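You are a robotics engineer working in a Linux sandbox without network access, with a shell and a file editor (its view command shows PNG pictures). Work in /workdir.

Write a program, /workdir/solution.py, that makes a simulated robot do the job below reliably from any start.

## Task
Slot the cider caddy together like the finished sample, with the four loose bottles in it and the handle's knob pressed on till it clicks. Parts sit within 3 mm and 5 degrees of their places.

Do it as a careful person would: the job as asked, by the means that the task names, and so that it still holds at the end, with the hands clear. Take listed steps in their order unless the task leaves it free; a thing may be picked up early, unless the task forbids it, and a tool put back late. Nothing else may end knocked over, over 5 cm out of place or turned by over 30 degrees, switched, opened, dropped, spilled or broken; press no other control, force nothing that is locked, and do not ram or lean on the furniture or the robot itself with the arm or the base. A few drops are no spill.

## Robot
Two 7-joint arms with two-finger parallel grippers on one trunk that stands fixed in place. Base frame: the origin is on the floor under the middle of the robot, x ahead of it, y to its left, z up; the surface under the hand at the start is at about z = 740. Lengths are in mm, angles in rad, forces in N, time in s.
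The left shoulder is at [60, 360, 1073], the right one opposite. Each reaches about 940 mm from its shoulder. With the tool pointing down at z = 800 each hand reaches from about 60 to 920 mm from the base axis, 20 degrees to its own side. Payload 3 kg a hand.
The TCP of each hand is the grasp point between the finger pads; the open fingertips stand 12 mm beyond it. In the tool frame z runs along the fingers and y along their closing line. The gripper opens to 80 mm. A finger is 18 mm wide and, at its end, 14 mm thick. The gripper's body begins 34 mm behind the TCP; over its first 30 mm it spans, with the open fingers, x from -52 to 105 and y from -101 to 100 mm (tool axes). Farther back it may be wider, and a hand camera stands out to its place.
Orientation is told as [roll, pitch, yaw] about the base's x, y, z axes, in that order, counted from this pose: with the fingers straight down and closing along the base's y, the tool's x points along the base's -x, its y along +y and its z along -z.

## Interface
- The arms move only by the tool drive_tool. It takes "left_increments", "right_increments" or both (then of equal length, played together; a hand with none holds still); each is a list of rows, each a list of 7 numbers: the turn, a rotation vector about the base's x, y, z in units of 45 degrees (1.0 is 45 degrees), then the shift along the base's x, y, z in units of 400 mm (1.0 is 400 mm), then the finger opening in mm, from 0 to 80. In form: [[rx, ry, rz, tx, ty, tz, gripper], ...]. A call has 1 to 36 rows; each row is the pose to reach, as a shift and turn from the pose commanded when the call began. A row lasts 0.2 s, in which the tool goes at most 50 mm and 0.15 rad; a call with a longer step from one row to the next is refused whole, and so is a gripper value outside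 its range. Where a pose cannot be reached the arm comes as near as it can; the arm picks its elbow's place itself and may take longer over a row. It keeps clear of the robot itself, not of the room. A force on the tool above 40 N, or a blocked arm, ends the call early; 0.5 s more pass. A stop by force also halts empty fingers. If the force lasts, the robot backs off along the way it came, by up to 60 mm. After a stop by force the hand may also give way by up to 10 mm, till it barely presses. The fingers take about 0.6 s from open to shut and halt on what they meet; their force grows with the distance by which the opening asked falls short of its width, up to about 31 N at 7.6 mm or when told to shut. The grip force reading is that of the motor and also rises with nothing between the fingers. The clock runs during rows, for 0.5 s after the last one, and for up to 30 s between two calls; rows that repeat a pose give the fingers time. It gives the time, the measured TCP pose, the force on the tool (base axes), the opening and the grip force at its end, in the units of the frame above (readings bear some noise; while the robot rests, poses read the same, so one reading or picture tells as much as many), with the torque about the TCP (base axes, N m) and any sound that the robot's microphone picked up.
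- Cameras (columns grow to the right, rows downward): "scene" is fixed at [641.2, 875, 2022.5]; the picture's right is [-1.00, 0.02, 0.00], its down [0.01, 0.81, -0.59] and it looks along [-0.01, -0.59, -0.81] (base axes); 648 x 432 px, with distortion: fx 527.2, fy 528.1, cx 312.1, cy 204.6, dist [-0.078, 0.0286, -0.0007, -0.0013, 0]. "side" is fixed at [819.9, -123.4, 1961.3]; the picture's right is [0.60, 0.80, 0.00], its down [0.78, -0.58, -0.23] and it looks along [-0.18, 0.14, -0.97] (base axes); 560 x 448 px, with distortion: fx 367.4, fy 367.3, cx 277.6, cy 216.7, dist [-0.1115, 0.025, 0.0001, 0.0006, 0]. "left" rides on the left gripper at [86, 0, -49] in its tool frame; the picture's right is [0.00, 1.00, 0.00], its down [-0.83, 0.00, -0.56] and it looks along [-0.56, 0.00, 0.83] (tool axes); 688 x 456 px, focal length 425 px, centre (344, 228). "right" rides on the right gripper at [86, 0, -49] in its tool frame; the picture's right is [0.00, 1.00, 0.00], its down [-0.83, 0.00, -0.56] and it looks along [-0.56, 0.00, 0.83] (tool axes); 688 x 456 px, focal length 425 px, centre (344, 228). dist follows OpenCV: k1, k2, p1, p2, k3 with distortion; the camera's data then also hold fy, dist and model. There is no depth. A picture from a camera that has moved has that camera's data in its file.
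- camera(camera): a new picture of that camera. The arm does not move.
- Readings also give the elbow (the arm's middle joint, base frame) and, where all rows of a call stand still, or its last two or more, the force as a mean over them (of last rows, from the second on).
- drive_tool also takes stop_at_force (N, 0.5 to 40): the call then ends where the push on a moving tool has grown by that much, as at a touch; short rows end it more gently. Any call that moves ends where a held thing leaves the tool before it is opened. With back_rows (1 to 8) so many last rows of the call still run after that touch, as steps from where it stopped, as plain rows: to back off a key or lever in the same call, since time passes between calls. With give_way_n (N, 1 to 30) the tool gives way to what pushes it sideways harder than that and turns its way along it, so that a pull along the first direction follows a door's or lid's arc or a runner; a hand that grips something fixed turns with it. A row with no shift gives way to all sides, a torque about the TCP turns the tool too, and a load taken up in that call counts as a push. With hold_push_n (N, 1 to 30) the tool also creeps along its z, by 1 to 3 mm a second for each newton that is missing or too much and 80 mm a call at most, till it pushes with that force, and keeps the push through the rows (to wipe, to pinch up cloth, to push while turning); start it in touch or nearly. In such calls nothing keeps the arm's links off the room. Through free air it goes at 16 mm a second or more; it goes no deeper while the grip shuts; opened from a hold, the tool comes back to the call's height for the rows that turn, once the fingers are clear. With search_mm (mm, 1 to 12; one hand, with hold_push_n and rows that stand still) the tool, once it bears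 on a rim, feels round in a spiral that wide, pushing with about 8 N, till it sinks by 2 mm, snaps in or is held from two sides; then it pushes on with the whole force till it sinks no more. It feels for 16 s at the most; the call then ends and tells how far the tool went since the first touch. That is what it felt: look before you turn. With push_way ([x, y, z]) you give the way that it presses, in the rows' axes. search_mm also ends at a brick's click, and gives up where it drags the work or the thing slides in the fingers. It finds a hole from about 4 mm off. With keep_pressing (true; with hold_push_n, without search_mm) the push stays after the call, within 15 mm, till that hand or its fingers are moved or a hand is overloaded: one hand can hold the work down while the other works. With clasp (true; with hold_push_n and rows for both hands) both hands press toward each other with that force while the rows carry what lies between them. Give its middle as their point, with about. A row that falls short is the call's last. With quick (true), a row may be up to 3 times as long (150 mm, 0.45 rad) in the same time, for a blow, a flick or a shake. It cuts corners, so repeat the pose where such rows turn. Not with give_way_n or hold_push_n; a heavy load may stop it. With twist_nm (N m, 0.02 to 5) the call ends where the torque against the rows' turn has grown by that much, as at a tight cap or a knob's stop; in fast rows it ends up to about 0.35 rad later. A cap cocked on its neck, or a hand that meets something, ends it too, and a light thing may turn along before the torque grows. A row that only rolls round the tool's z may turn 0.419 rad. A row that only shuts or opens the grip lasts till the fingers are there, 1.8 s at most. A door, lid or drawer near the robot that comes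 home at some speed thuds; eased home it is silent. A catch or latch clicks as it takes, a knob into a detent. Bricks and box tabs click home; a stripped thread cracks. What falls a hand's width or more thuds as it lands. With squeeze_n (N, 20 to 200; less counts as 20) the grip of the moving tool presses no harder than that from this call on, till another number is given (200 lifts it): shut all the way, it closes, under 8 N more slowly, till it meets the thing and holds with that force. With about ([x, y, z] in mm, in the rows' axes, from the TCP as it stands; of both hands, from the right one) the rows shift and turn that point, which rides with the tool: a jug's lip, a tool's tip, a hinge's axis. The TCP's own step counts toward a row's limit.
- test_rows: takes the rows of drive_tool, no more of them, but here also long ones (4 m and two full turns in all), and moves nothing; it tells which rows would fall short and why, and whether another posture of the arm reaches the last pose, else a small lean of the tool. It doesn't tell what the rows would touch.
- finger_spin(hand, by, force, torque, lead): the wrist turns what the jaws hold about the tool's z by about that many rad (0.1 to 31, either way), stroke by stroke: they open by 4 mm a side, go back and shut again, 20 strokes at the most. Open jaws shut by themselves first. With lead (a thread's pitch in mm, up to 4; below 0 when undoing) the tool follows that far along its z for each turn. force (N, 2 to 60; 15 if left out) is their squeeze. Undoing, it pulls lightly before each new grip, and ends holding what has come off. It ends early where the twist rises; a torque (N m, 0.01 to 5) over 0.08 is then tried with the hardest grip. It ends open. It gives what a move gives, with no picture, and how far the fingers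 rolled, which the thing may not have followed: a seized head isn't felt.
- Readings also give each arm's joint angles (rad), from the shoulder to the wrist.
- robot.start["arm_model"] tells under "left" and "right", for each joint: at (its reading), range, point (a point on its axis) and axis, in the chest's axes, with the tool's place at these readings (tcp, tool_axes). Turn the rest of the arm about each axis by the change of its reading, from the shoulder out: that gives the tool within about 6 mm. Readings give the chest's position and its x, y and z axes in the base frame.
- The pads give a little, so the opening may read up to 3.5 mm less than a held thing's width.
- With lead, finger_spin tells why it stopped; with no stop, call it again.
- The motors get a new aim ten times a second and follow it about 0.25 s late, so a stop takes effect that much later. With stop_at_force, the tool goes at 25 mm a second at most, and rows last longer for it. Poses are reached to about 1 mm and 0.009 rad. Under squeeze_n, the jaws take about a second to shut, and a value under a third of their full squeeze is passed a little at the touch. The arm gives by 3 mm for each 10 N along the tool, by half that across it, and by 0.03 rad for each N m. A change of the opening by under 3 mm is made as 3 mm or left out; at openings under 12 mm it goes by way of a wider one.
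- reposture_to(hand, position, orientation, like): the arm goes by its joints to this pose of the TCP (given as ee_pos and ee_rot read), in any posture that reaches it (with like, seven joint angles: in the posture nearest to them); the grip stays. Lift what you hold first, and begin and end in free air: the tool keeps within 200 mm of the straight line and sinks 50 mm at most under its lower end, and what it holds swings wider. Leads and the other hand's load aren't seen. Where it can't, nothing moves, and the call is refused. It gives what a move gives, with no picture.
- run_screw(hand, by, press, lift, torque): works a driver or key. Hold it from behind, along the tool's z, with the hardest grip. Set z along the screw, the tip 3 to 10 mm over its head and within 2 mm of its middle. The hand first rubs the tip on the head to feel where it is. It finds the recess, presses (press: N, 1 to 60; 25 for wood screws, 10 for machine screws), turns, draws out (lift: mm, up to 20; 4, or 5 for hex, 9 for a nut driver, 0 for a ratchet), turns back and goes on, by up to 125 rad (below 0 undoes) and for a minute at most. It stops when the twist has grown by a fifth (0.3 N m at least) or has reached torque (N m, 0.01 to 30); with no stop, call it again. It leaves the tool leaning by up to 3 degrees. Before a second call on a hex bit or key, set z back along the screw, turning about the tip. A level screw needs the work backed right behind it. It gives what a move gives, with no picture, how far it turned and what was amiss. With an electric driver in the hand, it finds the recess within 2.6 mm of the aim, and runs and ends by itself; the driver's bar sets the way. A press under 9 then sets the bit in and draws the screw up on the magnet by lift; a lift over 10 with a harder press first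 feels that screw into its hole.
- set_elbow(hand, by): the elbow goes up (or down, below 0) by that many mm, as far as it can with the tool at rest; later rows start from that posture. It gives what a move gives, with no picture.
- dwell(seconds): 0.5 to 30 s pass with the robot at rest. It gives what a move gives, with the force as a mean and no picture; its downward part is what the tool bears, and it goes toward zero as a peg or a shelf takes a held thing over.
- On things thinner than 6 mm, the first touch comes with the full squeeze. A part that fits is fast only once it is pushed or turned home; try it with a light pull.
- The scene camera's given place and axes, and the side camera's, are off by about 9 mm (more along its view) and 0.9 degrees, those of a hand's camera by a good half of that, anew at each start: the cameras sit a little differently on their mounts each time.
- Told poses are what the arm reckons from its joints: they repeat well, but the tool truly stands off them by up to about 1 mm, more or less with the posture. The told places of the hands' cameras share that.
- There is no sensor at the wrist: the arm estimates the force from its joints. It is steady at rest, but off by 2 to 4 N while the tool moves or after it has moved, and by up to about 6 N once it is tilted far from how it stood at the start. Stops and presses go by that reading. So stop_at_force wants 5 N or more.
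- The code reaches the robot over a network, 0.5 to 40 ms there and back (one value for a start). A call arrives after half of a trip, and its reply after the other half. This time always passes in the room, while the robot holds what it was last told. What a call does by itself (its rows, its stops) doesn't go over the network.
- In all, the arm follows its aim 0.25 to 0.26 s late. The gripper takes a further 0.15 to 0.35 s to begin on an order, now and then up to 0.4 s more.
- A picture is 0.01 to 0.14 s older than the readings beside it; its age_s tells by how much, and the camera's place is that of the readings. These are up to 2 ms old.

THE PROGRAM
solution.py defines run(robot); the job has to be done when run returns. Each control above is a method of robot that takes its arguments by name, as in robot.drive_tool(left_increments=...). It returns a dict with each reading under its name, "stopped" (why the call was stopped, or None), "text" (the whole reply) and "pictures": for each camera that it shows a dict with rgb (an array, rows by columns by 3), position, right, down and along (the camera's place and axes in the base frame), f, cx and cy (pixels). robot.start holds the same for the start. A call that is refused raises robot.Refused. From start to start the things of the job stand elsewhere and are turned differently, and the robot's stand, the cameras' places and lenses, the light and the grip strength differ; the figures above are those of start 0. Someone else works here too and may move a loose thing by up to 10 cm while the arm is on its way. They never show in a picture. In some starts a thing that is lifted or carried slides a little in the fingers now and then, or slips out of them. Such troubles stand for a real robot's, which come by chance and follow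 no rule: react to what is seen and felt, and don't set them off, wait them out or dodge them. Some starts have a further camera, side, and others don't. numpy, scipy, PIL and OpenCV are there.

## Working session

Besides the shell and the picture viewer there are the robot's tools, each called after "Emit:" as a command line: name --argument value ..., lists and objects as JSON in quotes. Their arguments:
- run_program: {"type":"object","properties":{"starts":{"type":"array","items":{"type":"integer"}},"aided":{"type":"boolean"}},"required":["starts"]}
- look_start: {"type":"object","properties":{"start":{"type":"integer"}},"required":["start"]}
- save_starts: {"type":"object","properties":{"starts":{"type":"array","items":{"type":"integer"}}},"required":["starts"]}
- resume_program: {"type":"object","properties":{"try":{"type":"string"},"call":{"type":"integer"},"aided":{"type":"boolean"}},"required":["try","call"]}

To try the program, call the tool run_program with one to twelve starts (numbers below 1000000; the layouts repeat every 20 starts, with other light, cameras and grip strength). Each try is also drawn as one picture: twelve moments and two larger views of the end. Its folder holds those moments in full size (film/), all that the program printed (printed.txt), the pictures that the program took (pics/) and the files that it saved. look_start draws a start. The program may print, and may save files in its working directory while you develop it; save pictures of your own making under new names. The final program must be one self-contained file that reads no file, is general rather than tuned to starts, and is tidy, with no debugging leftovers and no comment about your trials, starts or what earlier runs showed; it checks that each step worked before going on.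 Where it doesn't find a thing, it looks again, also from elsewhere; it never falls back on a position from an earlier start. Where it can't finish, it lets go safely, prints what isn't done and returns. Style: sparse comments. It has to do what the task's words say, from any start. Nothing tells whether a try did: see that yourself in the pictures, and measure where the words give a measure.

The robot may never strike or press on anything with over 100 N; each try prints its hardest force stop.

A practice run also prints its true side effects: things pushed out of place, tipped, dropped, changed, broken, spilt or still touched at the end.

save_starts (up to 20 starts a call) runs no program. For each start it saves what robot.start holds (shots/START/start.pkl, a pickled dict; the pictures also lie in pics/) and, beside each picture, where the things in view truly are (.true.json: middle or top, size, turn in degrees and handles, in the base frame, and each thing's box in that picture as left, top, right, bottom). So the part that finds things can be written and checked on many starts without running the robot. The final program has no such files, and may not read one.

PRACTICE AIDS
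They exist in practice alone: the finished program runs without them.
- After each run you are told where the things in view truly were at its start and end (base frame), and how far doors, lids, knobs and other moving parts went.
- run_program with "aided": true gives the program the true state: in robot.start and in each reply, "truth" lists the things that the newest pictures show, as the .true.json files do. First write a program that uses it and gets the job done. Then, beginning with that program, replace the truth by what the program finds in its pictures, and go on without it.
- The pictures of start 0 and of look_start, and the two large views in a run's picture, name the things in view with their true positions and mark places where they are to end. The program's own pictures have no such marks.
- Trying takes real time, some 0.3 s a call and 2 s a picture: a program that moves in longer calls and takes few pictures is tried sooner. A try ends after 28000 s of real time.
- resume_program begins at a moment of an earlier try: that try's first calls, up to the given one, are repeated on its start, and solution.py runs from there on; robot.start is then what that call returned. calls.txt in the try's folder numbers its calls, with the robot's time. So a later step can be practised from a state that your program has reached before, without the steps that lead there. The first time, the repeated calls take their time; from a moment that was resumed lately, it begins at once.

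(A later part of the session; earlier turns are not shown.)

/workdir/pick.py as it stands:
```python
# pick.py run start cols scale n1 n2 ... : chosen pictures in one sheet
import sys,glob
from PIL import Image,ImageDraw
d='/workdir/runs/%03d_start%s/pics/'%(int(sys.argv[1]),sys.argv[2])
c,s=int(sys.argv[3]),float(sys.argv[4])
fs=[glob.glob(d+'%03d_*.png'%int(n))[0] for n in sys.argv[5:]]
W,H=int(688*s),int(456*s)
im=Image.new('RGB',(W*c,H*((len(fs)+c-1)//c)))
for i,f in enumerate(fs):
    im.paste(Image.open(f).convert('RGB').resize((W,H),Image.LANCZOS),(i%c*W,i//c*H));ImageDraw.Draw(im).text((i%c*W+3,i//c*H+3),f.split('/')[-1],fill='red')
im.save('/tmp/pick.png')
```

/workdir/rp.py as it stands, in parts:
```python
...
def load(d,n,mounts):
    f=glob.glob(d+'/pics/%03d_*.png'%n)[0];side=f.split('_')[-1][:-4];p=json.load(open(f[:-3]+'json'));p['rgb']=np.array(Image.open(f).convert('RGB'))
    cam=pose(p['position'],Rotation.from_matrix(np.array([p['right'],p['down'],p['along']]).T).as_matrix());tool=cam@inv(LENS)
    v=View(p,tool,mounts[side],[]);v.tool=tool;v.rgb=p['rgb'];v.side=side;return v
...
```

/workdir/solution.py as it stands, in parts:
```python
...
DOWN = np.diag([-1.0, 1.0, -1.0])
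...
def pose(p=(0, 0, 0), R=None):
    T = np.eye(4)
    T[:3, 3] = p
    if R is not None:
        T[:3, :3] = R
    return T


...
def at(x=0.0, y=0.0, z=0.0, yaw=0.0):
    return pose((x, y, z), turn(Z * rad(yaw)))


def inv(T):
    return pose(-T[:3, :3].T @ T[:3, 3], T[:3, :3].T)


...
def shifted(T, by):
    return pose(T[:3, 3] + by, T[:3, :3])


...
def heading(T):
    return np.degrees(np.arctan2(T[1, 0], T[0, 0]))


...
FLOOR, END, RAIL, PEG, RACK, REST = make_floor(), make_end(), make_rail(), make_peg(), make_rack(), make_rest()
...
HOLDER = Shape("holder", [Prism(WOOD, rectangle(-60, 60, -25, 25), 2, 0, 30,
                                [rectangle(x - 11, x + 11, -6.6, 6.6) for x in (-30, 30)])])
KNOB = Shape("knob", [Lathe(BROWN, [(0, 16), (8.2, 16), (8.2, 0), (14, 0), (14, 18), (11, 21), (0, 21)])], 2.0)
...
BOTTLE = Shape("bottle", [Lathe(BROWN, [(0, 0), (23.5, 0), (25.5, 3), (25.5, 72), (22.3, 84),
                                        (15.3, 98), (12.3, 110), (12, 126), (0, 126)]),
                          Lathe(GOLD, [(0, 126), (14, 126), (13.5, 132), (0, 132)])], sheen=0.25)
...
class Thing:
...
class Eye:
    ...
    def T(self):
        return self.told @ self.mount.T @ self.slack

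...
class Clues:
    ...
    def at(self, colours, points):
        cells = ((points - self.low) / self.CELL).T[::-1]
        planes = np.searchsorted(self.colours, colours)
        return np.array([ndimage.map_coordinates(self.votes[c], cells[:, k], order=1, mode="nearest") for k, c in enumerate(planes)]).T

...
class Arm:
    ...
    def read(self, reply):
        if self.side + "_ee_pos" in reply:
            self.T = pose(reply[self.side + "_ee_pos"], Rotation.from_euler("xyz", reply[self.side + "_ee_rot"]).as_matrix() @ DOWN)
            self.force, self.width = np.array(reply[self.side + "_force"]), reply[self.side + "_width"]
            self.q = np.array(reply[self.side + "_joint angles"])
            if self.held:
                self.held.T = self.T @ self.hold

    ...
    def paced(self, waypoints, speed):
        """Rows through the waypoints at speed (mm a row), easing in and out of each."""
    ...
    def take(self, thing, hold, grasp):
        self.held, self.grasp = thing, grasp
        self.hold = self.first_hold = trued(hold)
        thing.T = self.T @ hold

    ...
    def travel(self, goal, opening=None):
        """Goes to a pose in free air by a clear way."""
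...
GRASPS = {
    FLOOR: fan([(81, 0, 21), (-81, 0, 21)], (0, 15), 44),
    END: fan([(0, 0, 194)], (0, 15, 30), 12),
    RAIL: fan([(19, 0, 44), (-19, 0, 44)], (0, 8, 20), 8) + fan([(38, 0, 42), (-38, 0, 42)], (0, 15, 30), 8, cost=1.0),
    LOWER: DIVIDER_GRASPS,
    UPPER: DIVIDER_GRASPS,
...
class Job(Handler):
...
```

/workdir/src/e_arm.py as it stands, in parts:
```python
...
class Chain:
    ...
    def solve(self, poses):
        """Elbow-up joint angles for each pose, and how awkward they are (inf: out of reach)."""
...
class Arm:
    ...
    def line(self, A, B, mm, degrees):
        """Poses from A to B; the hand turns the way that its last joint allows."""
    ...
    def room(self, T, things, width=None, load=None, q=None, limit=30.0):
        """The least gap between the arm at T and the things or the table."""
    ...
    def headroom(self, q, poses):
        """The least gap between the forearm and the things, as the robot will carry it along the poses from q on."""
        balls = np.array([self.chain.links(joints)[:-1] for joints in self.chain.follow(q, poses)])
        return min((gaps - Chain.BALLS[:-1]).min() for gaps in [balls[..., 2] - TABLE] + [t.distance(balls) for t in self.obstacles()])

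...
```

```bash
cd /workdir && python3 - <<'EOF'
import pickle,glob
n=0
for f in sorted(glob.glob('runs/*/log.pkl')):
    log=pickle.load(open(f,'rb'))
    for i,(c,k,o) in enumerate(log):
        if c=='set_elbow': n+=1;print(f,i,k,None if o is None else (o['stopped'],o['time_s']-log[i-1][2].get('time_s',0) if log[i-1][2] else 0))
log=pickle.load(open('runs/028_start103/log.pkl','rb'));s=log[0][2]
src=''.join(open(f).read() for f in sorted(glob.glob('src/*.py')))
src+='\nMODEL=%r\n'%{k:s[k] for k in('arm_model',)}
src+='''
def run(robot):
    robot.start={**MODEL,**robot.start}
    job=Job(robot);arm=job.right
    job.things+=[Thing(END,at(561,-110,740,171)),Thing(END,at(596,36,740,168)),Thing(FLOOR,at(578,-35,740,77)),Thing(BOTTLE,at(703,-497,740)),Thing(BOTTLE,at(574,-484,740)),
        Thing(HOLDER,at(500,-290,740,90)),Thing(RACK,at(707,-370,740)),Thing(RAIL,at(707,-370,748)),Thing(KNOB,at(489,-506,740))]
    peg=Thing(PEG,at());job.things.append(peg)
    arm.opening=0
    arm.take(peg,inv(arm.T)@at(*(arm.T[:3,3]-48*Z),heading(arm.T)+90),GRASPS[PEG][0])
    call=arm.call
    def logged(c,**k):
        r=call(c,**k);print(c,len(k.get('right_increments',[])),r['right_ee_pos'],r['right_elbow'],r['right_joint angles'],'gap %.0f'%arm.headroom(arm.q,[arm.T]),r['stopped'],r['right_width'],[l for l in r['text'].split('\\n') if 'hardest' in l or 'leant' in l]);return r
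    arm.call=logged
    print(robot.start['right_ee_pos'],robot.start['right_ee_rot'],robot.start['right_elbow'],arm.q)
    via=pose([496.2,-329.1,868.1],Rotation.from_euler('xyz',[0.004,0.867,0.491]).as_matrix()@DOWN)
    goal=pose([447,-432,815],Rotation.from_euler('xyz',[0.002,0.79,-2.653]).as_matrix()@DOWN)
    route=[via,shifted(goal,60*Z)]
    print('predicted',arm.headroom(arm.q,arm.paced(route,36)))
    arm.route=lambda *a:route
    arm.travel(route[-1])
'''
open('solution.py','w').write(src)
EOF
```

```text
runs/007_start17/log.pkl 77 {'hand': 'left', 'by': 150} (None, 113.7)
runs/008_start12/log.pkl 100 {'hand': 'left', 'by': 150} (None, 157.7)
runs/008_start12/log.pkl 101 {'hand': 'left', 'by': 150} (None, 1.1000000000000227)
runs/008_start12/log.pkl 104 {'hand': 'right', 'by': 150} (None, 1.1999999999999886)
runs/008_start12/log.pkl 105 {'hand': 'right', 'by': 150} (None, 0.9000000000000057)
runs/008_start13/log.pkl 100 {'hand': 'left', 'by': 150} (None, 154.5)
runs/008_start13/log.pkl 101 {'hand': 'left', 'by': 150} (None, 1.0999999999999943)
runs/008_start13/log.pkl 104 {'hand': 'right', 'by': 150} (None, 1.0999999999999943)
runs/008_start13/log.pkl 105 {'hand': 'right', 'by': 150} (None, 1.0999999999999943)
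runs/008_start14/log.pkl 101 {'hand': 'left', 'by': 150} (None, 162.7)
runs/008_start14/log.pkl 102 {'hand': 'left', 'by': 150} (None, 1.1000000000000227)
runs/008_start14/log.pkl 106 {'hand': 'right', 'by': 150} (None, 1.1999999999999886)
runs/008_start14/log.pkl 107 {'hand': 'right', 'by': 150} (None, 0.9000000000000057)
runs/008_start15/log.pkl 90 {'hand': 'left', 'by': 150} (None, 2.9000000000000057)
runs/008_start15/log.pkl 91 {'hand': 'left', 'by': 150} (None, 1.0)
runs/008_start15/log.pkl 92 {'hand': 'right', 'by': 150} (None, 1.3000000000000114)
runs/008_start15/log.pkl 93 {'hand': 'right', 'by': 150} (None, 1.0)
runs/008_start16/log.pkl 94 {'hand': 'left', 'by': 150} (None, 153.0)
runs/008_start16/log.pkl 95 {'hand': 'left', 'by': 150} (None, 1.0)
runs/008_start16/log.pkl 98 {'hand': 'right', 'by': 150} (None, 1.0999999999999943)
runs/008_start16/log.pkl 99 {'hand': 'right', 'by': 150} (None, 1.0)
runs/008_start17/log.pkl 100 {'hand': 'left', 'by': 150} (None, 157.9)
runs/008_start17/log.pkl 101 {'hand': 'left', 'by': 150} (None, 1.1999999999999886)
runs/008_start17/log.pkl 113 {'hand': 'right', 'by': 150} (None, 172.3)
runs/008_start17/log.pkl 114 {'hand': 'right', 'by': 150} (None, 1.0999999999999943)
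runs/008_start18/log.pkl 97 {'hand': 'left', 'by': 150} (None, 157.0)
runs/008_start18/log.pkl 98 {'hand': 'left', 'by': 150} (None, 1.0)
runs/008_start18/log.pkl 101 {'hand': 'right', 'by': 150} (None, 1.1999999999999886)
runs/008_start18/log.pkl 102 {'hand': 'right', 'by': 150} (None, 1.0)
runs/008_start19/log.pkl 103 {'hand': 'left', 'by': 150} (None, 174.2)
runs/008_start19/log.pkl 104 {'hand': 'left', 'by': 150} (None, 1.1000000000000227)
runs/008_start19/log.pkl 108 {'hand': 'right', 'by': 150} (None, 1.1999999999999886)
runs/008_start19/log.pkl 109 {'hand': 'right', 'by': 150} (None, 1.0)
runs/010_start3/log.pkl 167 {'hand': 'right', 'by': 150} (None, 3.0)
runs/012_start0/log.pkl 187 {'hand': 'right', 'by': 150} (None, 2.7999999999999545)
runs/012_start14/log.pkl 149 {'hand': 'right', 'by': 150} (None, 3.1000000000000227)
runs/012_start3/log.pkl 170 {'hand': 'right', 'by': 150} (None, 3.3000000000000114)
runs/015_start1/log.pkl 575 {'hand': 'left', 'by': 150} (None, 3.800000000000068)
runs/015_start14/log.pkl 102 {'hand': 'right', 'by': 150} (None, 4.0)
runs/015_start14/log.pkl 106 {'hand': 'right', 'by': 150} (None, 1.299999999999983)
runs/015_start14/log.pkl 305 {'hand': 'left', 'by': 150} (None, 485.4)
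runs/015_start14/log.pkl 312 {'hand': 'left', 'by': 150} (None, 488.2)
runs/016_start22/log.pkl 88 {'hand': 'right', 'by': 150} (None, 2.1999999999999886)
runs/016_start22/log.pkl 89 {'hand': 'right', 'by': 150} (None, 2.0999999999999943)
runs/017_start1/log.pkl 311 {'hand': 'right', 'by': 150} (None, 0.7999999999999545)
runs/017_start1/log.pkl 312 {'hand': 'right', 'by': 150} (None, 0.900000000000091)
runs/017_start1/log.pkl 313 {'hand': 'left', 'by': 150} (None, 1.7000000000000455)
runs/017_start1/log.pkl 314 {'hand': 'left', 'by': 150} (None, 1.2999999999999545)
runs/017_start1/log.pkl 315 {'hand': 'left', 'by': 150} (None, 1.3999999999998636)
runs/017_start1/log.pkl 316 {'hand': 'left', 'by': 150} (None, 1.1000000000001364)
runs/017_start1/log.pkl 317 {'hand': 'left', 'by': 150} (None, 1.3999999999998636)
runs/017_start1/log.pkl 318 {'hand': 'left', 'by': 150} (None, 1.2000000000000455)
runs/017_start1/log.pkl 319 {'hand': 'left', 'by': 150} (None, 1.2999999999999545)
runs/017_start1/log.pkl 320 {'hand': 'left', 'by': 150} (None, 1.2000000000000455)
runs/017_start1/log.pkl 321 {'hand': 'left', 'by': 150} (None, 1.2999999999999545)
runs/017_start1/log.pkl 322 {'hand': 'left', 'by': 150} (None, 1.1000000000001364)
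runs/017_start1/log.pkl 323 {'hand': 'left', 'by': 150} (None, 1.3999999999998636)
runs/017_start1/log.pkl 324 {'hand': 'left', 'by': 150} (None, 1.1000000000001364)
runs/017_start1/log.pkl 325 {'hand': 'left', 'by': 150} (None, 1.2999999999999545)
runs/017_start1/log.pkl 326 {'hand': 'left', 'by': 150} (None, 1.2000000000000455)
runs/017_start1/log.pkl 327 {'hand': 'left', 'by': 150} (None, 1.2999999999999545)
runs/017_start1/log.pkl 328 {'hand': 'left', 'by': 150} (None, 1.099999999999909)
runs/017_start1/log.pkl 329 {'hand': 'left', 'by': 150} (None, 1.400000000000091)
runs/017_start1/log.pkl 330 {'hand': 'left', 'by': 150} (None, 1.2000000000000455)
runs/017_start1/log.pkl 334 {'hand': 'left', 'by': 150} (None, 1.0)
runs/017_start1/log.pkl 335 {'hand': 'left', 'by': 150} (None, 1.5)
runs/017_start1/log.pkl 339 {'hand': 'left', 'by': 150} (None, 1.2000000000000455)
runs/019_start1/log.pkl 274 {'hand': 'right', 'by': 150} (None, 1634.0)
runs/019_start1/log.pkl 281 {'hand': 'right', 'by': 150} (None, 1635.2)
runs/019_start1/log.pkl 288 {'hand': 'right', 'by': 150} (None, 1636.5)
runs/019_start1/log.pkl 295 {'hand': 'right', 'by': 150} (None, 1637.8)
runs/019_start1/log.pkl 302 {'hand': 'right', 'by': 150} (None, 1639.0)
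runs/019_start1/log.pkl 309 {'hand': 'right', 'by': 150} (None, 1640.1)
runs/021_start4/log.pkl 413 {'hand': 'right', 'by': 150} (None, 655.8)
runs/021_start7/log.pkl 356 {'hand': 'left', 'by': 150} (None, 546.6)
runs/022_start5/log.pkl 143 {'hand': 'right', 'by': 150} (None, 282.3)
runs/022_start8/log.pkl 323 {'hand': 'left', 'by': 150} (None, 14.799999999999955)
runs/022_start8/log.pkl 612 {'hand': 'right', 'by': 150} (None, 18.200000000000045)
```

Emit:
resume_program --try "runs/031_start110" --call 386

```text
start 110: the program ran to its end; ended at 671 s after 11 calls; force stops 0; side effects: caddy key2 is still touched; picture: runs/036_start110/film.png
truly, at the start (base frame, mm): caddy floor middle [659.0, -69.0, 754.0], turned 58.0 degrees; caddy divider middle [791.0, 130.0, 778.0], turned 17.0 degrees; caddy divider middle [707.0, -315.0, 778.0], turned 0.0 degrees; caddy end middle [758.0, 235.0, 849.0], turned 17.0 degrees; locking peg middle [501.0, 20.0, 766.0], turned 108.0 degrees; caddy rail middle [774.0, 182.0, 773.0], turned 17.0 degrees; caddy end middle [706.0, -425.0, 849.0], turned 0.0 degrees; locking peg middle [562.0, -415.0, 766.0], turned 110.0 degrees; caddy rail middle [707.0, -370.0, 773.0], turned 0.0 degrees; pear cider bottle middle [759.0, 360.0, 806.0], turned 39.0 degrees; pear cider bottle middle [530.0, 371.0, 806.0], turned 173.0 degrees; pear cider bottle middle [703.0, -497.0, 806.0], turned 170.0 degrees; pear cider bottle middle [574.0, -484.0, 806.0], turned -167.0 degrees; caddy handle middle [535.0, 227.0, 764.0], turned 20.0 degrees; handle knob middle [489.0, -506.0, 751.0], turned 35.0 degrees; key holder middle [500.0, -290.0, 755.0], turned -90.0 degrees
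truly, at the end (base frame, mm): caddy floor middle [590.0, -41.0, 754.0], turned 83.0 degrees; caddy divider middle [590.0, -41.0, 798.0], turned -97.0 degrees; caddy divider middle [590.0, -41.0, 798.0], turned -7.0 degrees; caddy end middle [600.0, 31.0, 841.0], turned -7.0 degrees; locking peg middle [602.0, 48.0, 770.0], turned 173.0 degrees; caddy rail middle [774.0, 182.0, 773.0], turned 17.0 degrees; caddy end middle [581.0, -113.0, 841.0], turned -7.0 degrees; locking peg middle [450.0, -430.0, 852.0], turned 118.0 degrees; caddy rail middle [707.0, -370.0, 773.0], turned 0.0 degrees; pear cider bottle middle [577.0, 496.0, 806.0], turned 54.0 degrees; pear cider bottle middle [530.0, 371.0, 806.0], turned 173.0 degrees; pear cider bottle middle [703.0, -497.0, 806.0], turned 170.0 degrees; pear cider bottle middle [574.0, -484.0, 806.0], turned -167.0 degrees; caddy handle middle [535.0, 227.0, 764.0], turned 20.0 degrees; handle knob middle [489.0, -506.0, 751.0], turned 35.0 degrees; key holder middle [500.0, -290.0, 755.0], turned -90.0 degrees
[575.2, -152.4, 871.8] [-0.007, 1.103, -1.703] [210.9, -104.9, 1209.8] [ 1.304  1.045 -1.26   2.288  2.108  1.826  0.735]
predicted -14.092026488972728
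drive_tool 10 [555.2, -196.8, 870.5] [269.2, -126.2, 1163.2] [1.098, 1.216, -1.321, 1.998, 1.702, 2.19, 0.4] gap 142 None 25.2 []
drive_tool 10 [535.9, -241.0, 870.3] [293.2, -137.9, 1126.9] [1.016, 1.349, -1.377, 1.721, 1.312, 2.332, -0.072] gap 99 None 25.2 []
drive_tool 10 [516.1, -285.2, 868.6] [274.1, -115.0, 1105.0] [1.107, 1.428, -1.414, 1.676, 0.963, 2.211, -0.614] gap 43 None 25.2 []
set_elbow 0 [515.9, -285.2, 869.8] [291.0, -218.0, 1255.0] [0.764, 0.785, -0.775, 1.758, 0.482, 1.794, -0.208] gap 80 None 25.2 []
drive_tool 10 [496.8, -328.6, 868.0] [252.0, -202.0, 1285.1] [0.929, 0.674, -0.808, 1.974, 0.127, 1.508, -0.52] gap 41 None 25.2 []
drive_tool 9 [488.0, -346.5, 868.5] [275.0, -231.1, 1282.0] [0.791, 0.689, -0.848, 1.953, 0.398, 1.635, -0.307] gap 106 None 25.2 []
drive_tool 9 [480.0, -363.3, 870.1] [277.0, -258.9, 1296.1] [0.714, 0.644, -0.922, 2.056, 0.66, 1.642, -0.07] gap 146 None 25.2 []
drive_tool 9 [471.0, -380.7, 871.8] [258.9, -283.0, 1320.0] [0.709, 0.55, -1.03, 2.248, 0.918, 1.546, 0.162] gap 147 None 25.2 []
drive_tool 9 [463.3, -398.0, 871.8] [223.0, -302.0, 1349.9] [0.798, 0.41, -1.173, 2.475, 1.173, 1.339, 0.38] gap 166 None 25.2 []
drive_tool 9 [454.9, -414.6, 873.6] [163.0, -344.0, 1383.1] [1.056, 0.164, -1.412, 2.693, 1.449, 0.953, 0.553] gap 195 None 25.2 []
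drive_tool 9 [447.2, -431.4, 874.7] [143.9, -279.0, 1378.1] [1.538, 0.319, -1.77, 2.824, 1.99, 0.819, 0.679] gap 219 None 25.2 []
```

```bash
cd /workdir && cp final_030.py solution.py; cat runs/036_start110/printed.txt | cut -c1-250
```

```text
[575.2, -152.4, 871.8] [-0.007, 1.103, -1.703] [210.9, -104.9, 1209.8] [ 1.304  1.045 -1.26   2.288  2.108  1.826  0.735]
predicted -14.092026488972728
drive_tool 10 [555.2, -196.8, 870.5] [269.2, -126.2, 1163.2] [1.098, 1.216, -1.321, 1.998, 1.702, 2.19, 0.4] gap 142 None 25.2 []
drive_tool 10 [535.9, -241.0, 870.3] [293.2, -137.9, 1126.9] [1.016, 1.349, -1.377, 1.721, 1.312, 2.332, -0.072] gap 99 None 25.2 []
drive_tool 10 [516.1, -285.2, 868.6] [274.1, -115.0, 1105.0] [1.107, 1.428, -1.414, 1.676, 0.963, 2.211, -0.614] gap 43 None 25.2 []
set_elbow 0 [515.9, -285.2, 869.8] [291.0, -218.0, 1255.0] [0.764, 0.785, -0.775, 1.758, 0.482, 1.794, -0.208] gap 80 None 25.2 []
drive_tool 10 [496.8, -328.6, 868.0] [252.0, -202.0, 1285.1] [0.929, 0.674, -0.808, 1.974, 0.127, 1.508, -0.52] gap 41 None 25.2 []
drive_tool 9 [488.0, -346.5, 868.5] [275.0, -231.1, 1282.0] [0.791, 0.689, -0.848, 1.953, 0.398, 1.635, -0.307] gap 106 None 25.2 []
drive_tool 9 [480.0, -363.3, 870.1] [277.0, -258.9, 1296.1] [0.714, 0.644, -0.922, 2.056, 0.66, 1.642, -0.07] gap 146 None 25.2 []
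drive_tool 9 [471.0, -380.7, 871.8] [258.9, -283.0, 1320.0] [0.709, 0.55, -1.03, 2.248, 0.918, 1.546, 0.162] gap 147 None 25.2 []
drive_tool 9 [463.3, -398.0, 871.8] [223.0, -302.0, 1349.9] [0.798, 0.41, -1.173, 2.475, 1.173, 1.339, 0.38] gap 166 None 25.2 []
drive_tool 9 [454.9, -414.6, 873.6] [163.0, -344.0, 1383.1] [1.056, 0.164, -1.412, 2.693, 1.449, 0.953, 0.553] gap 195 None 25.2 []
drive_tool 9 [447.2, -431.4, 874.7] [143.9, -279.0, 1378.1] [1.538, 0.319, -1.77, 2.824, 1.99, 0.819, 0.679] gap 219 None 25.2 []
```

```bash
cd /workdir && cat > el7.py <<'EOF'
from gp import *
log=pickle.load(open('runs/028_start103/log.pkl','rb'))
class R:
    start=log[0][2];Refused=KeyError
    def test_rows(s,**k): return {'text':''}
job=Job(R());arm=job.right
job.things+=[Thing(END,at(561,-110,740,171)),Thing(END,at(596,36,740,168)),Thing(FLOOR,at(578,-35,740,77)),Thing(BOTTLE,at(703,-497,740)),Thing(BOTTLE,at(574,-484,740)),
        Thing(HOLDER,at(500,-290,740,90)),Thing(RACK,at(707,-370,740)),Thing(RAIL,at(707,-370,748)),Thing(KNOB,at(489,-506,740))]
P=lambda p,r:pose(p,Rotation.from_euler('xyz',r).as_matrix()@DOWN)
job.left.T=job.left.home;job.left.q=job.left.chain.solve([job.left.T])[0][0]
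arm.T=arm.aim=P([575.2,-152.4,871.8],[-0.007,1.103,-1.703]);arm.q=np.array([1.304,1.045,-1.26,2.288,2.108,1.826,0.735]);arm.width=25
via=P([496.2,-329.1,868.1],[0.004,0.867,0.491]);goal=P([447,-432,875],[0.002,0.79,-2.653])
print('hand-made route, gap of the hand:',[round(arm.room(T,job.things)) for T in arm.line(arm.T,via,14,8)])
route=arm.route(goal,25,110,22);print([T[:3,3].round() for T in route])
poses=arm.paced(route,36);print('router, gap of the hand:',[round(arm.room(T,job.things)) for T in poses],'forearm',arm.headroom(arm.q,poses))
EOF
python3 el7.py
```

```text
hand-made route, gap of the hand: [24, 30, 30, 30, 30, 30, 30, 30, 30, 30, 30, 30, 30, 30, 30, 30, 30, 30]
[array([ 575., -152.,  940.]), array([ 447., -432.,  940.]), array([ 447., -432.,  875.])]
router, gap of the hand: [18, 18, 19, 19, 19, 19, 26, 30, 30, 30, 30, 30, 30, 30, 30, 30, 30, 30, 30, 30, 30, 30, 30, 30, 30, 30] forearm 148.87027618601468
```

```bash
cd /workdir && python3 - <<'EOF'
s=open('runs/036_start110/solution.py').read()
s=s.replace("if 'hardest' in l or 'leant' in l]);return r","if 'hardest' in l or 'leant' in l],r['right_force']);look();return r")
s=s.replace("    call=arm.call\n","""    call=arm.call
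    def look():
        o=robot.camera(camera='side');robot.camera(camera='scene');print('   ',[(t['centre'],t['yaw']) for t in o['truth'] if t['name']=='caddy floor'])
    look()
""")
s=s.replace("    route=[via,shifted(goal,60*Z)]","    route=[via]")
open('solution.py','w').write(s)
EOF
```

```text
(no output)
```

Emit:
resume_program --try "runs/031_start110" --call 386 --aided true

```text
start 110: the program ran to its end; ended at 658 s after 17 calls; force stops 0; side effects: caddy key2 is still touched; picture: runs/037_start110/film.png
truly, at the start (base frame, mm): caddy floor middle [659.0, -69.0, 754.0], turned 58.0 degrees; caddy divider middle [791.0, 130.0, 778.0], turned 17.0 degrees; caddy divider middle [707.0, -315.0, 778.0], turned 0.0 degrees; caddy end middle [758.0, 235.0, 849.0], turned 17.0 degrees; locking peg middle [501.0, 20.0, 766.0], turned 108.0 degrees; caddy rail middle [774.0, 182.0, 773.0], turned 17.0 degrees; caddy end middle [706.0, -425.0, 849.0], turned 0.0 degrees; locking peg middle [562.0, -415.0, 766.0], turned 110.0 degrees; caddy rail middle [707.0, -370.0, 773.0], turned 0.0 degrees; pear cider bottle middle [759.0, 360.0, 806.0], turned 39.0 degrees; pear cider bottle middle [530.0, 371.0, 806.0], turned 173.0 degrees; pear cider bottle middle [703.0, -497.0, 806.0], turned 170.0 degrees; pear cider bottle middle [574.0, -484.0, 806.0], turned -167.0 degrees; caddy handle middle [535.0, 227.0, 764.0], turned 20.0 degrees; handle knob middle [489.0, -506.0, 751.0], turned 35.0 degrees; key holder middle [500.0, -290.0, 755.0], turned -90.0 degrees
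truly, at the end (base frame, mm): caddy floor middle [590.0, -41.0, 754.0], turned 83.0 degrees; caddy divider middle [590.0, -41.0, 798.0], turned -97.0 degrees; caddy divider middle [590.0, -41.0, 798.0], turned -7.0 degrees; caddy end middle [600.0, 31.0, 841.0], turned -7.0 degrees; locking peg middle [602.0, 48.0, 770.0], turned 173.0 degrees; caddy rail middle [774.0, 182.0, 773.0], turned 17.0 degrees; caddy end middle [581.0, -113.0, 841.0], turned -7.0 degrees; locking peg middle [492.0, -331.0, 847.0], turned -62.0 degrees; caddy rail middle [707.0, -370.0, 773.0], turned 0.0 degrees; pear cider bottle middle [577.0, 496.0, 806.0], turned 54.0 degrees; pear cider bottle middle [530.0, 371.0, 806.0], turned 173.0 degrees; pear cider bottle middle [703.0, -497.0, 806.0], turned 170.0 degrees; pear cider bottle middle [574.0, -484.0, 806.0], turned -167.0 degrees; caddy handle middle [535.0, 227.0, 764.0], turned 20.0 degrees; handle knob middle [489.0, -506.0, 751.0], turned 35.0 degrees; key holder middle [500.0, -290.0, 755.0], turned -90.0 degrees
    [([590.0, -41.0, 754.0], 83.0)]
[575.2, -152.4, 871.8] [-0.007, 1.103, -1.703] [210.9, -104.9, 1209.8] [ 1.304  1.045 -1.26   2.288  2.108  1.826  0.735]
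predicted -14.092026488972728
drive_tool 10 [555.6, -196.8, 870.9] [270.2, -127.2, 1163.2] [1.096, 1.218, -1.321, 1.995, 1.702, 2.192, 0.4] gap 142 None 25.2 [] [-0.4, -1.0, 2.5]
    [([590.0, -41.0, 754.0], 83.0)]
drive_tool 10 [535.8, -240.9, 869.9] [293.2, -136.9, 1126.9] [1.016, 1.351, -1.375, 1.721, 1.312, 2.33, -0.072] gap 99 None 25.2 [] [0.2, 0.7, 3.1]
    [([590.0, -41.0, 754.0], 83.0)]
drive_tool 10 [516.3, -285.3, 869.5] [274.1, -115.0, 1106.0] [1.107, 1.426, -1.414, 1.674, 0.96, 2.211, -0.606] gap 44 None 25.2 [] [1.5, 0.7, 3.6]
    [([590.0, -41.0, 754.0], 83.0)]
set_elbow 0 [516.4, -285.1, 869.0] [292.1, -217.0, 1254.0] [0.768, 0.791, -0.78, 1.756, 0.485, 1.796, -0.211] gap 80 None 25.2 [] [0.9, -1.4, 3.7]
    [([590.0, -41.0, 754.0], 83.0)]
drive_tool 10 [496.2, -328.6, 868.7] [252.1, -204.1, 1286.1] [0.922, 0.665, -0.798, 1.976, 0.117, 1.51, -0.51] gap 42 None 25.2 [] [1.3, -0.5, 3.1]
    [([590.0, -41.0, 754.0], 83.0)]
```

```bash
cd /workdir && cp final_030.py solution.py; ls runs/037_start110/pics | grep png | tail -12; python3 pick.py 37 110 4 0.68 $(ls runs/037_start110/pics | grep png | tail -12 | cut -c1-3)
```

```text
430_side.png
431_scene.png
433_side.png
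434_scene.png
436_side.png
437_scene.png
439_side.png
440_scene.png
442_side.png
443_scene.png
445_side.png
446_scene.png
```

View /tmp/pick.png

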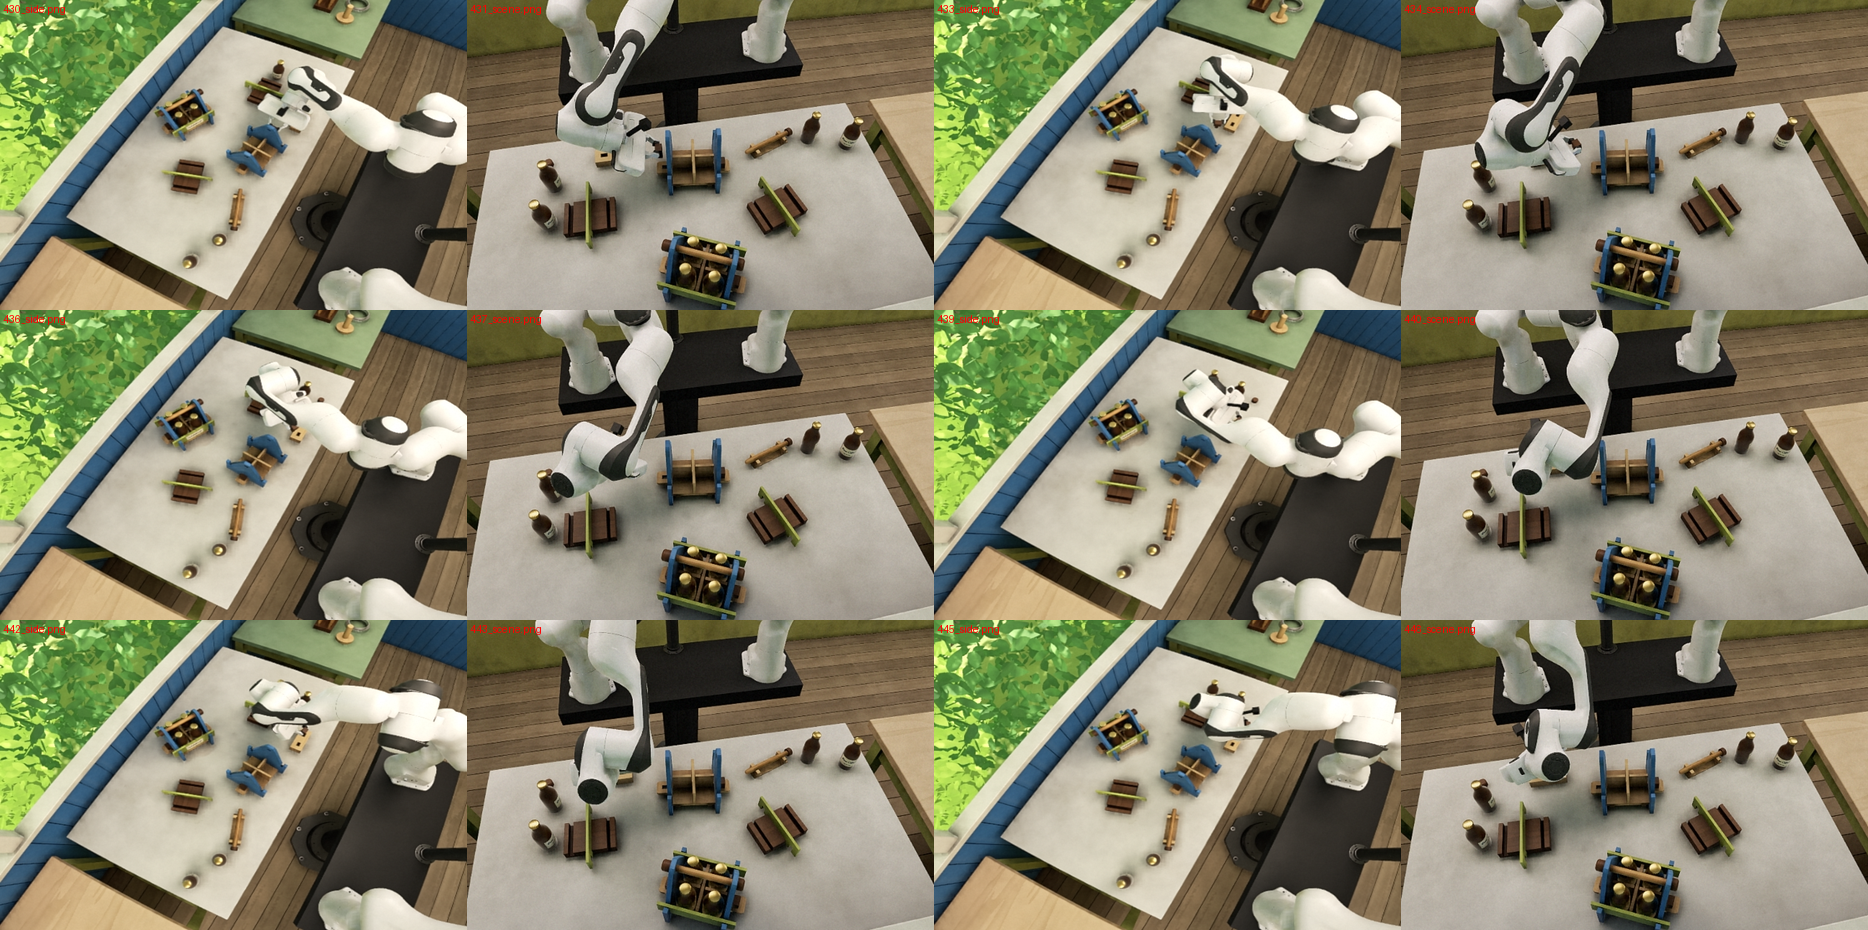

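```bash
cd /workdir && cat t.py; sed -n 1,24p mock.py | cut -c1-200; cat mkfinal.py | head -40
```

```text
from mock import *
import signal
class TO(BaseException): pass
def h(*a): raise TO('timeout')
signal.signal(signal.SIGALRM,h)
for s in map(int,sys.argv[1:]):
    j,r=mjob(s);t0=time.time()
    print('=====',s);signal.alarm(270)
    try: j.build()
    except (Trouble,Stuck,TO) as e:
        print("FAIL",e,[f.name for f in traceback.extract_tb(e.__traceback__)]);pickle.dump(([(t.name,t.T) for t in j.things],None,j.outline),open(f'/tmp/stuck{s}.pkl','wb'))
    print('cpu %.0f'%(time.time()-t0),max(HI+[0]),'calls',r.n,'t %.0f'%r.t,flush=True)
    HI.clear();cv2.imwrite(f'v/m{s}.png',top(j))
from dev import *
import traceback,warnings
warnings.simplefilter("ignore")
class Mock:
    class Refused(Exception): pass
    def __init__(s,st):
        s.start=pickle.load(open(f'/workdir/shots/{st}/start.pkl','rb'));s.o={k:v for k,v in s.start.items() if k.startswith(('left','right'))};s.n=0;s.t=0;s.cmd={}
    def setT(s,h,T):
        s.o[h+'_ee_pos']=T[:3,3].copy();s.o[h+'_ee_rot']=Rotation.from_matrix(T[:3,:3]@DOWN).as_euler('xyz')
        s.o[h+'_joint angles']=getattr(s.job,h).chain.solve([T])[0][0]
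    def drive_tool(s,**k):
        s.n+=1
        for h in('left','right'):
            r=k.get(h+'_increments')
            if r:
                a=getattr(s.job,h);s.t+=len(r)*.2+.5;r=r[-1];T=pose(a.aim[:3,3]+np.array(r[3:6])*400,turn(np.array(r[:3])*np.pi/4)@a.aim[:3,:3]);s.setT(h,T)
                s.o[h+'_width']=r[6] if r[6]>0 else getattr(a,'want',0)*(a.held is not None or a.width>0 and a.opening==0 and np.abs(r[:6]).max()<1e-6)
                if k.get('stop_at_force')==6 and a.held is None and r[6]==0 and r[5]<0: s.setT(h,shifted(T,3*Z));return dict(s.o,stopped='touch',text='')
        return dict(s.o,stopped=None,text='',heard='snap')
    def test_rows(s,**k): s.n+=1;return {'text':''}
    def set_elbow(s,**k): return dict(s.o,stopped=None,text='')
    def reposture_to(s,**k): return dict(s.o,stopped=None,text='')
class MJob(Job):
    def spot_check(s,thing,views): return 0,0
import ast,glob,re,collections,sys
src=''.join(open(f).read() for f in sorted(glob.glob('/workdir/src/*.py')) if 'z_note' not in f)
src=''.join(l for l in src.splitlines(True) if not re.match(r'\s*note\(.*\)\s*$',l))
assert 'note(' not in src
tree=ast.parse(src);out=sys.argv[1] if len(sys.argv)>1 else '/workdir/solution.py';open(out,'w').write(src)
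words=collections.Counter(re.findall(r'\w+',src))
for n in ast.walk(tree):
    if isinstance(n,(ast.FunctionDef,ast.ClassDef)) and words[n.name]==1 and not n.name.startswith('__'): print('unused def',n.name)
    if isinstance(n,ast.Name) and isinstance(n.ctx,ast.Store) and words[n.id]==1: print('unused name',n.id)
    if isinstance(n,ast.Attribute) and isinstance(n.ctx,ast.Store) and words[n.attr]==1: print('unused attr',n.attr)
    if isinstance(n,ast.FunctionDef):
        load={x.id for x in ast.walk(n) if isinstance(x,ast.Name) and isinstance(x.ctx,ast.Load)}
        for x in {x.id for x in ast.walk(n) if isinstance(x,ast.Name) and isinstance(x.ctx,ast.Store)}|{a.arg for a in n.args.args}:
            if x not in load and x not in('_','self'): print('unused local',n.name,x)
print(len(src.splitlines()),'lines; longest',max(map(len,src.splitlines())),'; over 140:',sum(len(l)>140 for l in src.splitlines()))
```

```bash
cd /workdir && export OMP_NUM_THREADS=1 OPENBLAS_NUM_THREADS=1; (python3 t.py 0 1 2 3 4 5 6 7 8 9 > /tmp/ta.txt 2>&1 & python3 t.py 10 11 12 13 14 15 16 17 18 19 > /tmp/tb.txt 2>&1; wait); grep -hE "^(=====|cpu|FAIL|Setback|Traceback)|Error" /tmp/ta.txt /tmp/tb.txt | paste -sd' ' | sed 's/===== /\n/g'
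```

```text
Still running in the background as job /tmp/bash_jobs.1000/efdc6596f9c8 (pid 17149).
```

```bash
grep -hE "^(=====|cpu|FAIL|Setback|Traceback)|Error" /tmp/ta.txt /tmp/tb.txt | paste -sd' ' | sed 's/===== /\n/g'; cat /tmp/bash_jobs.1000/efdc6596f9c8/rc
```

```text
0 cpu 140 274 calls 409 t 864 
1 cpu 143 281 calls 412 t 876 
2 cpu 112 324 calls 378 t 789 
3 cpu 120 324 calls 381 t 796 
4 cpu 138 274 calls 385 t 821 
5 cpu 114 254 calls 381 t 814 
6 cpu 123 254 calls 373 t 781 
7 cpu 134 254 calls 395 t 853 
8 cpu 115 324 calls 383 t 770 
9 cpu 144 274 calls 391 t 814 
10 cpu 133 254 calls 394 t 824 
11 cpu 141 262 calls 399 t 848 
12 cpu 98 324 calls 367 t 762 
13 cpu 118 324 calls 408 t 868 
14 cpu 105 373 calls 365 t 760 
15 cpu 112 324 calls 401 t 815 
16 cpu 119 254 calls 372 t 767 
17 cpu 102 274 calls 392 t 831 
18 cpu 154 303 calls 409 t 861 
19 cpu 123 274 calls 343 t 713
0
```

```bash
cd /workdir && python3 mkfinal.py && cp solution.py final_038.py && diff final_030.py solution.py | grep -c '^[<>]'
```

```text
unused def run
2692 lines; longest 140 ; over 140: 0
56
```

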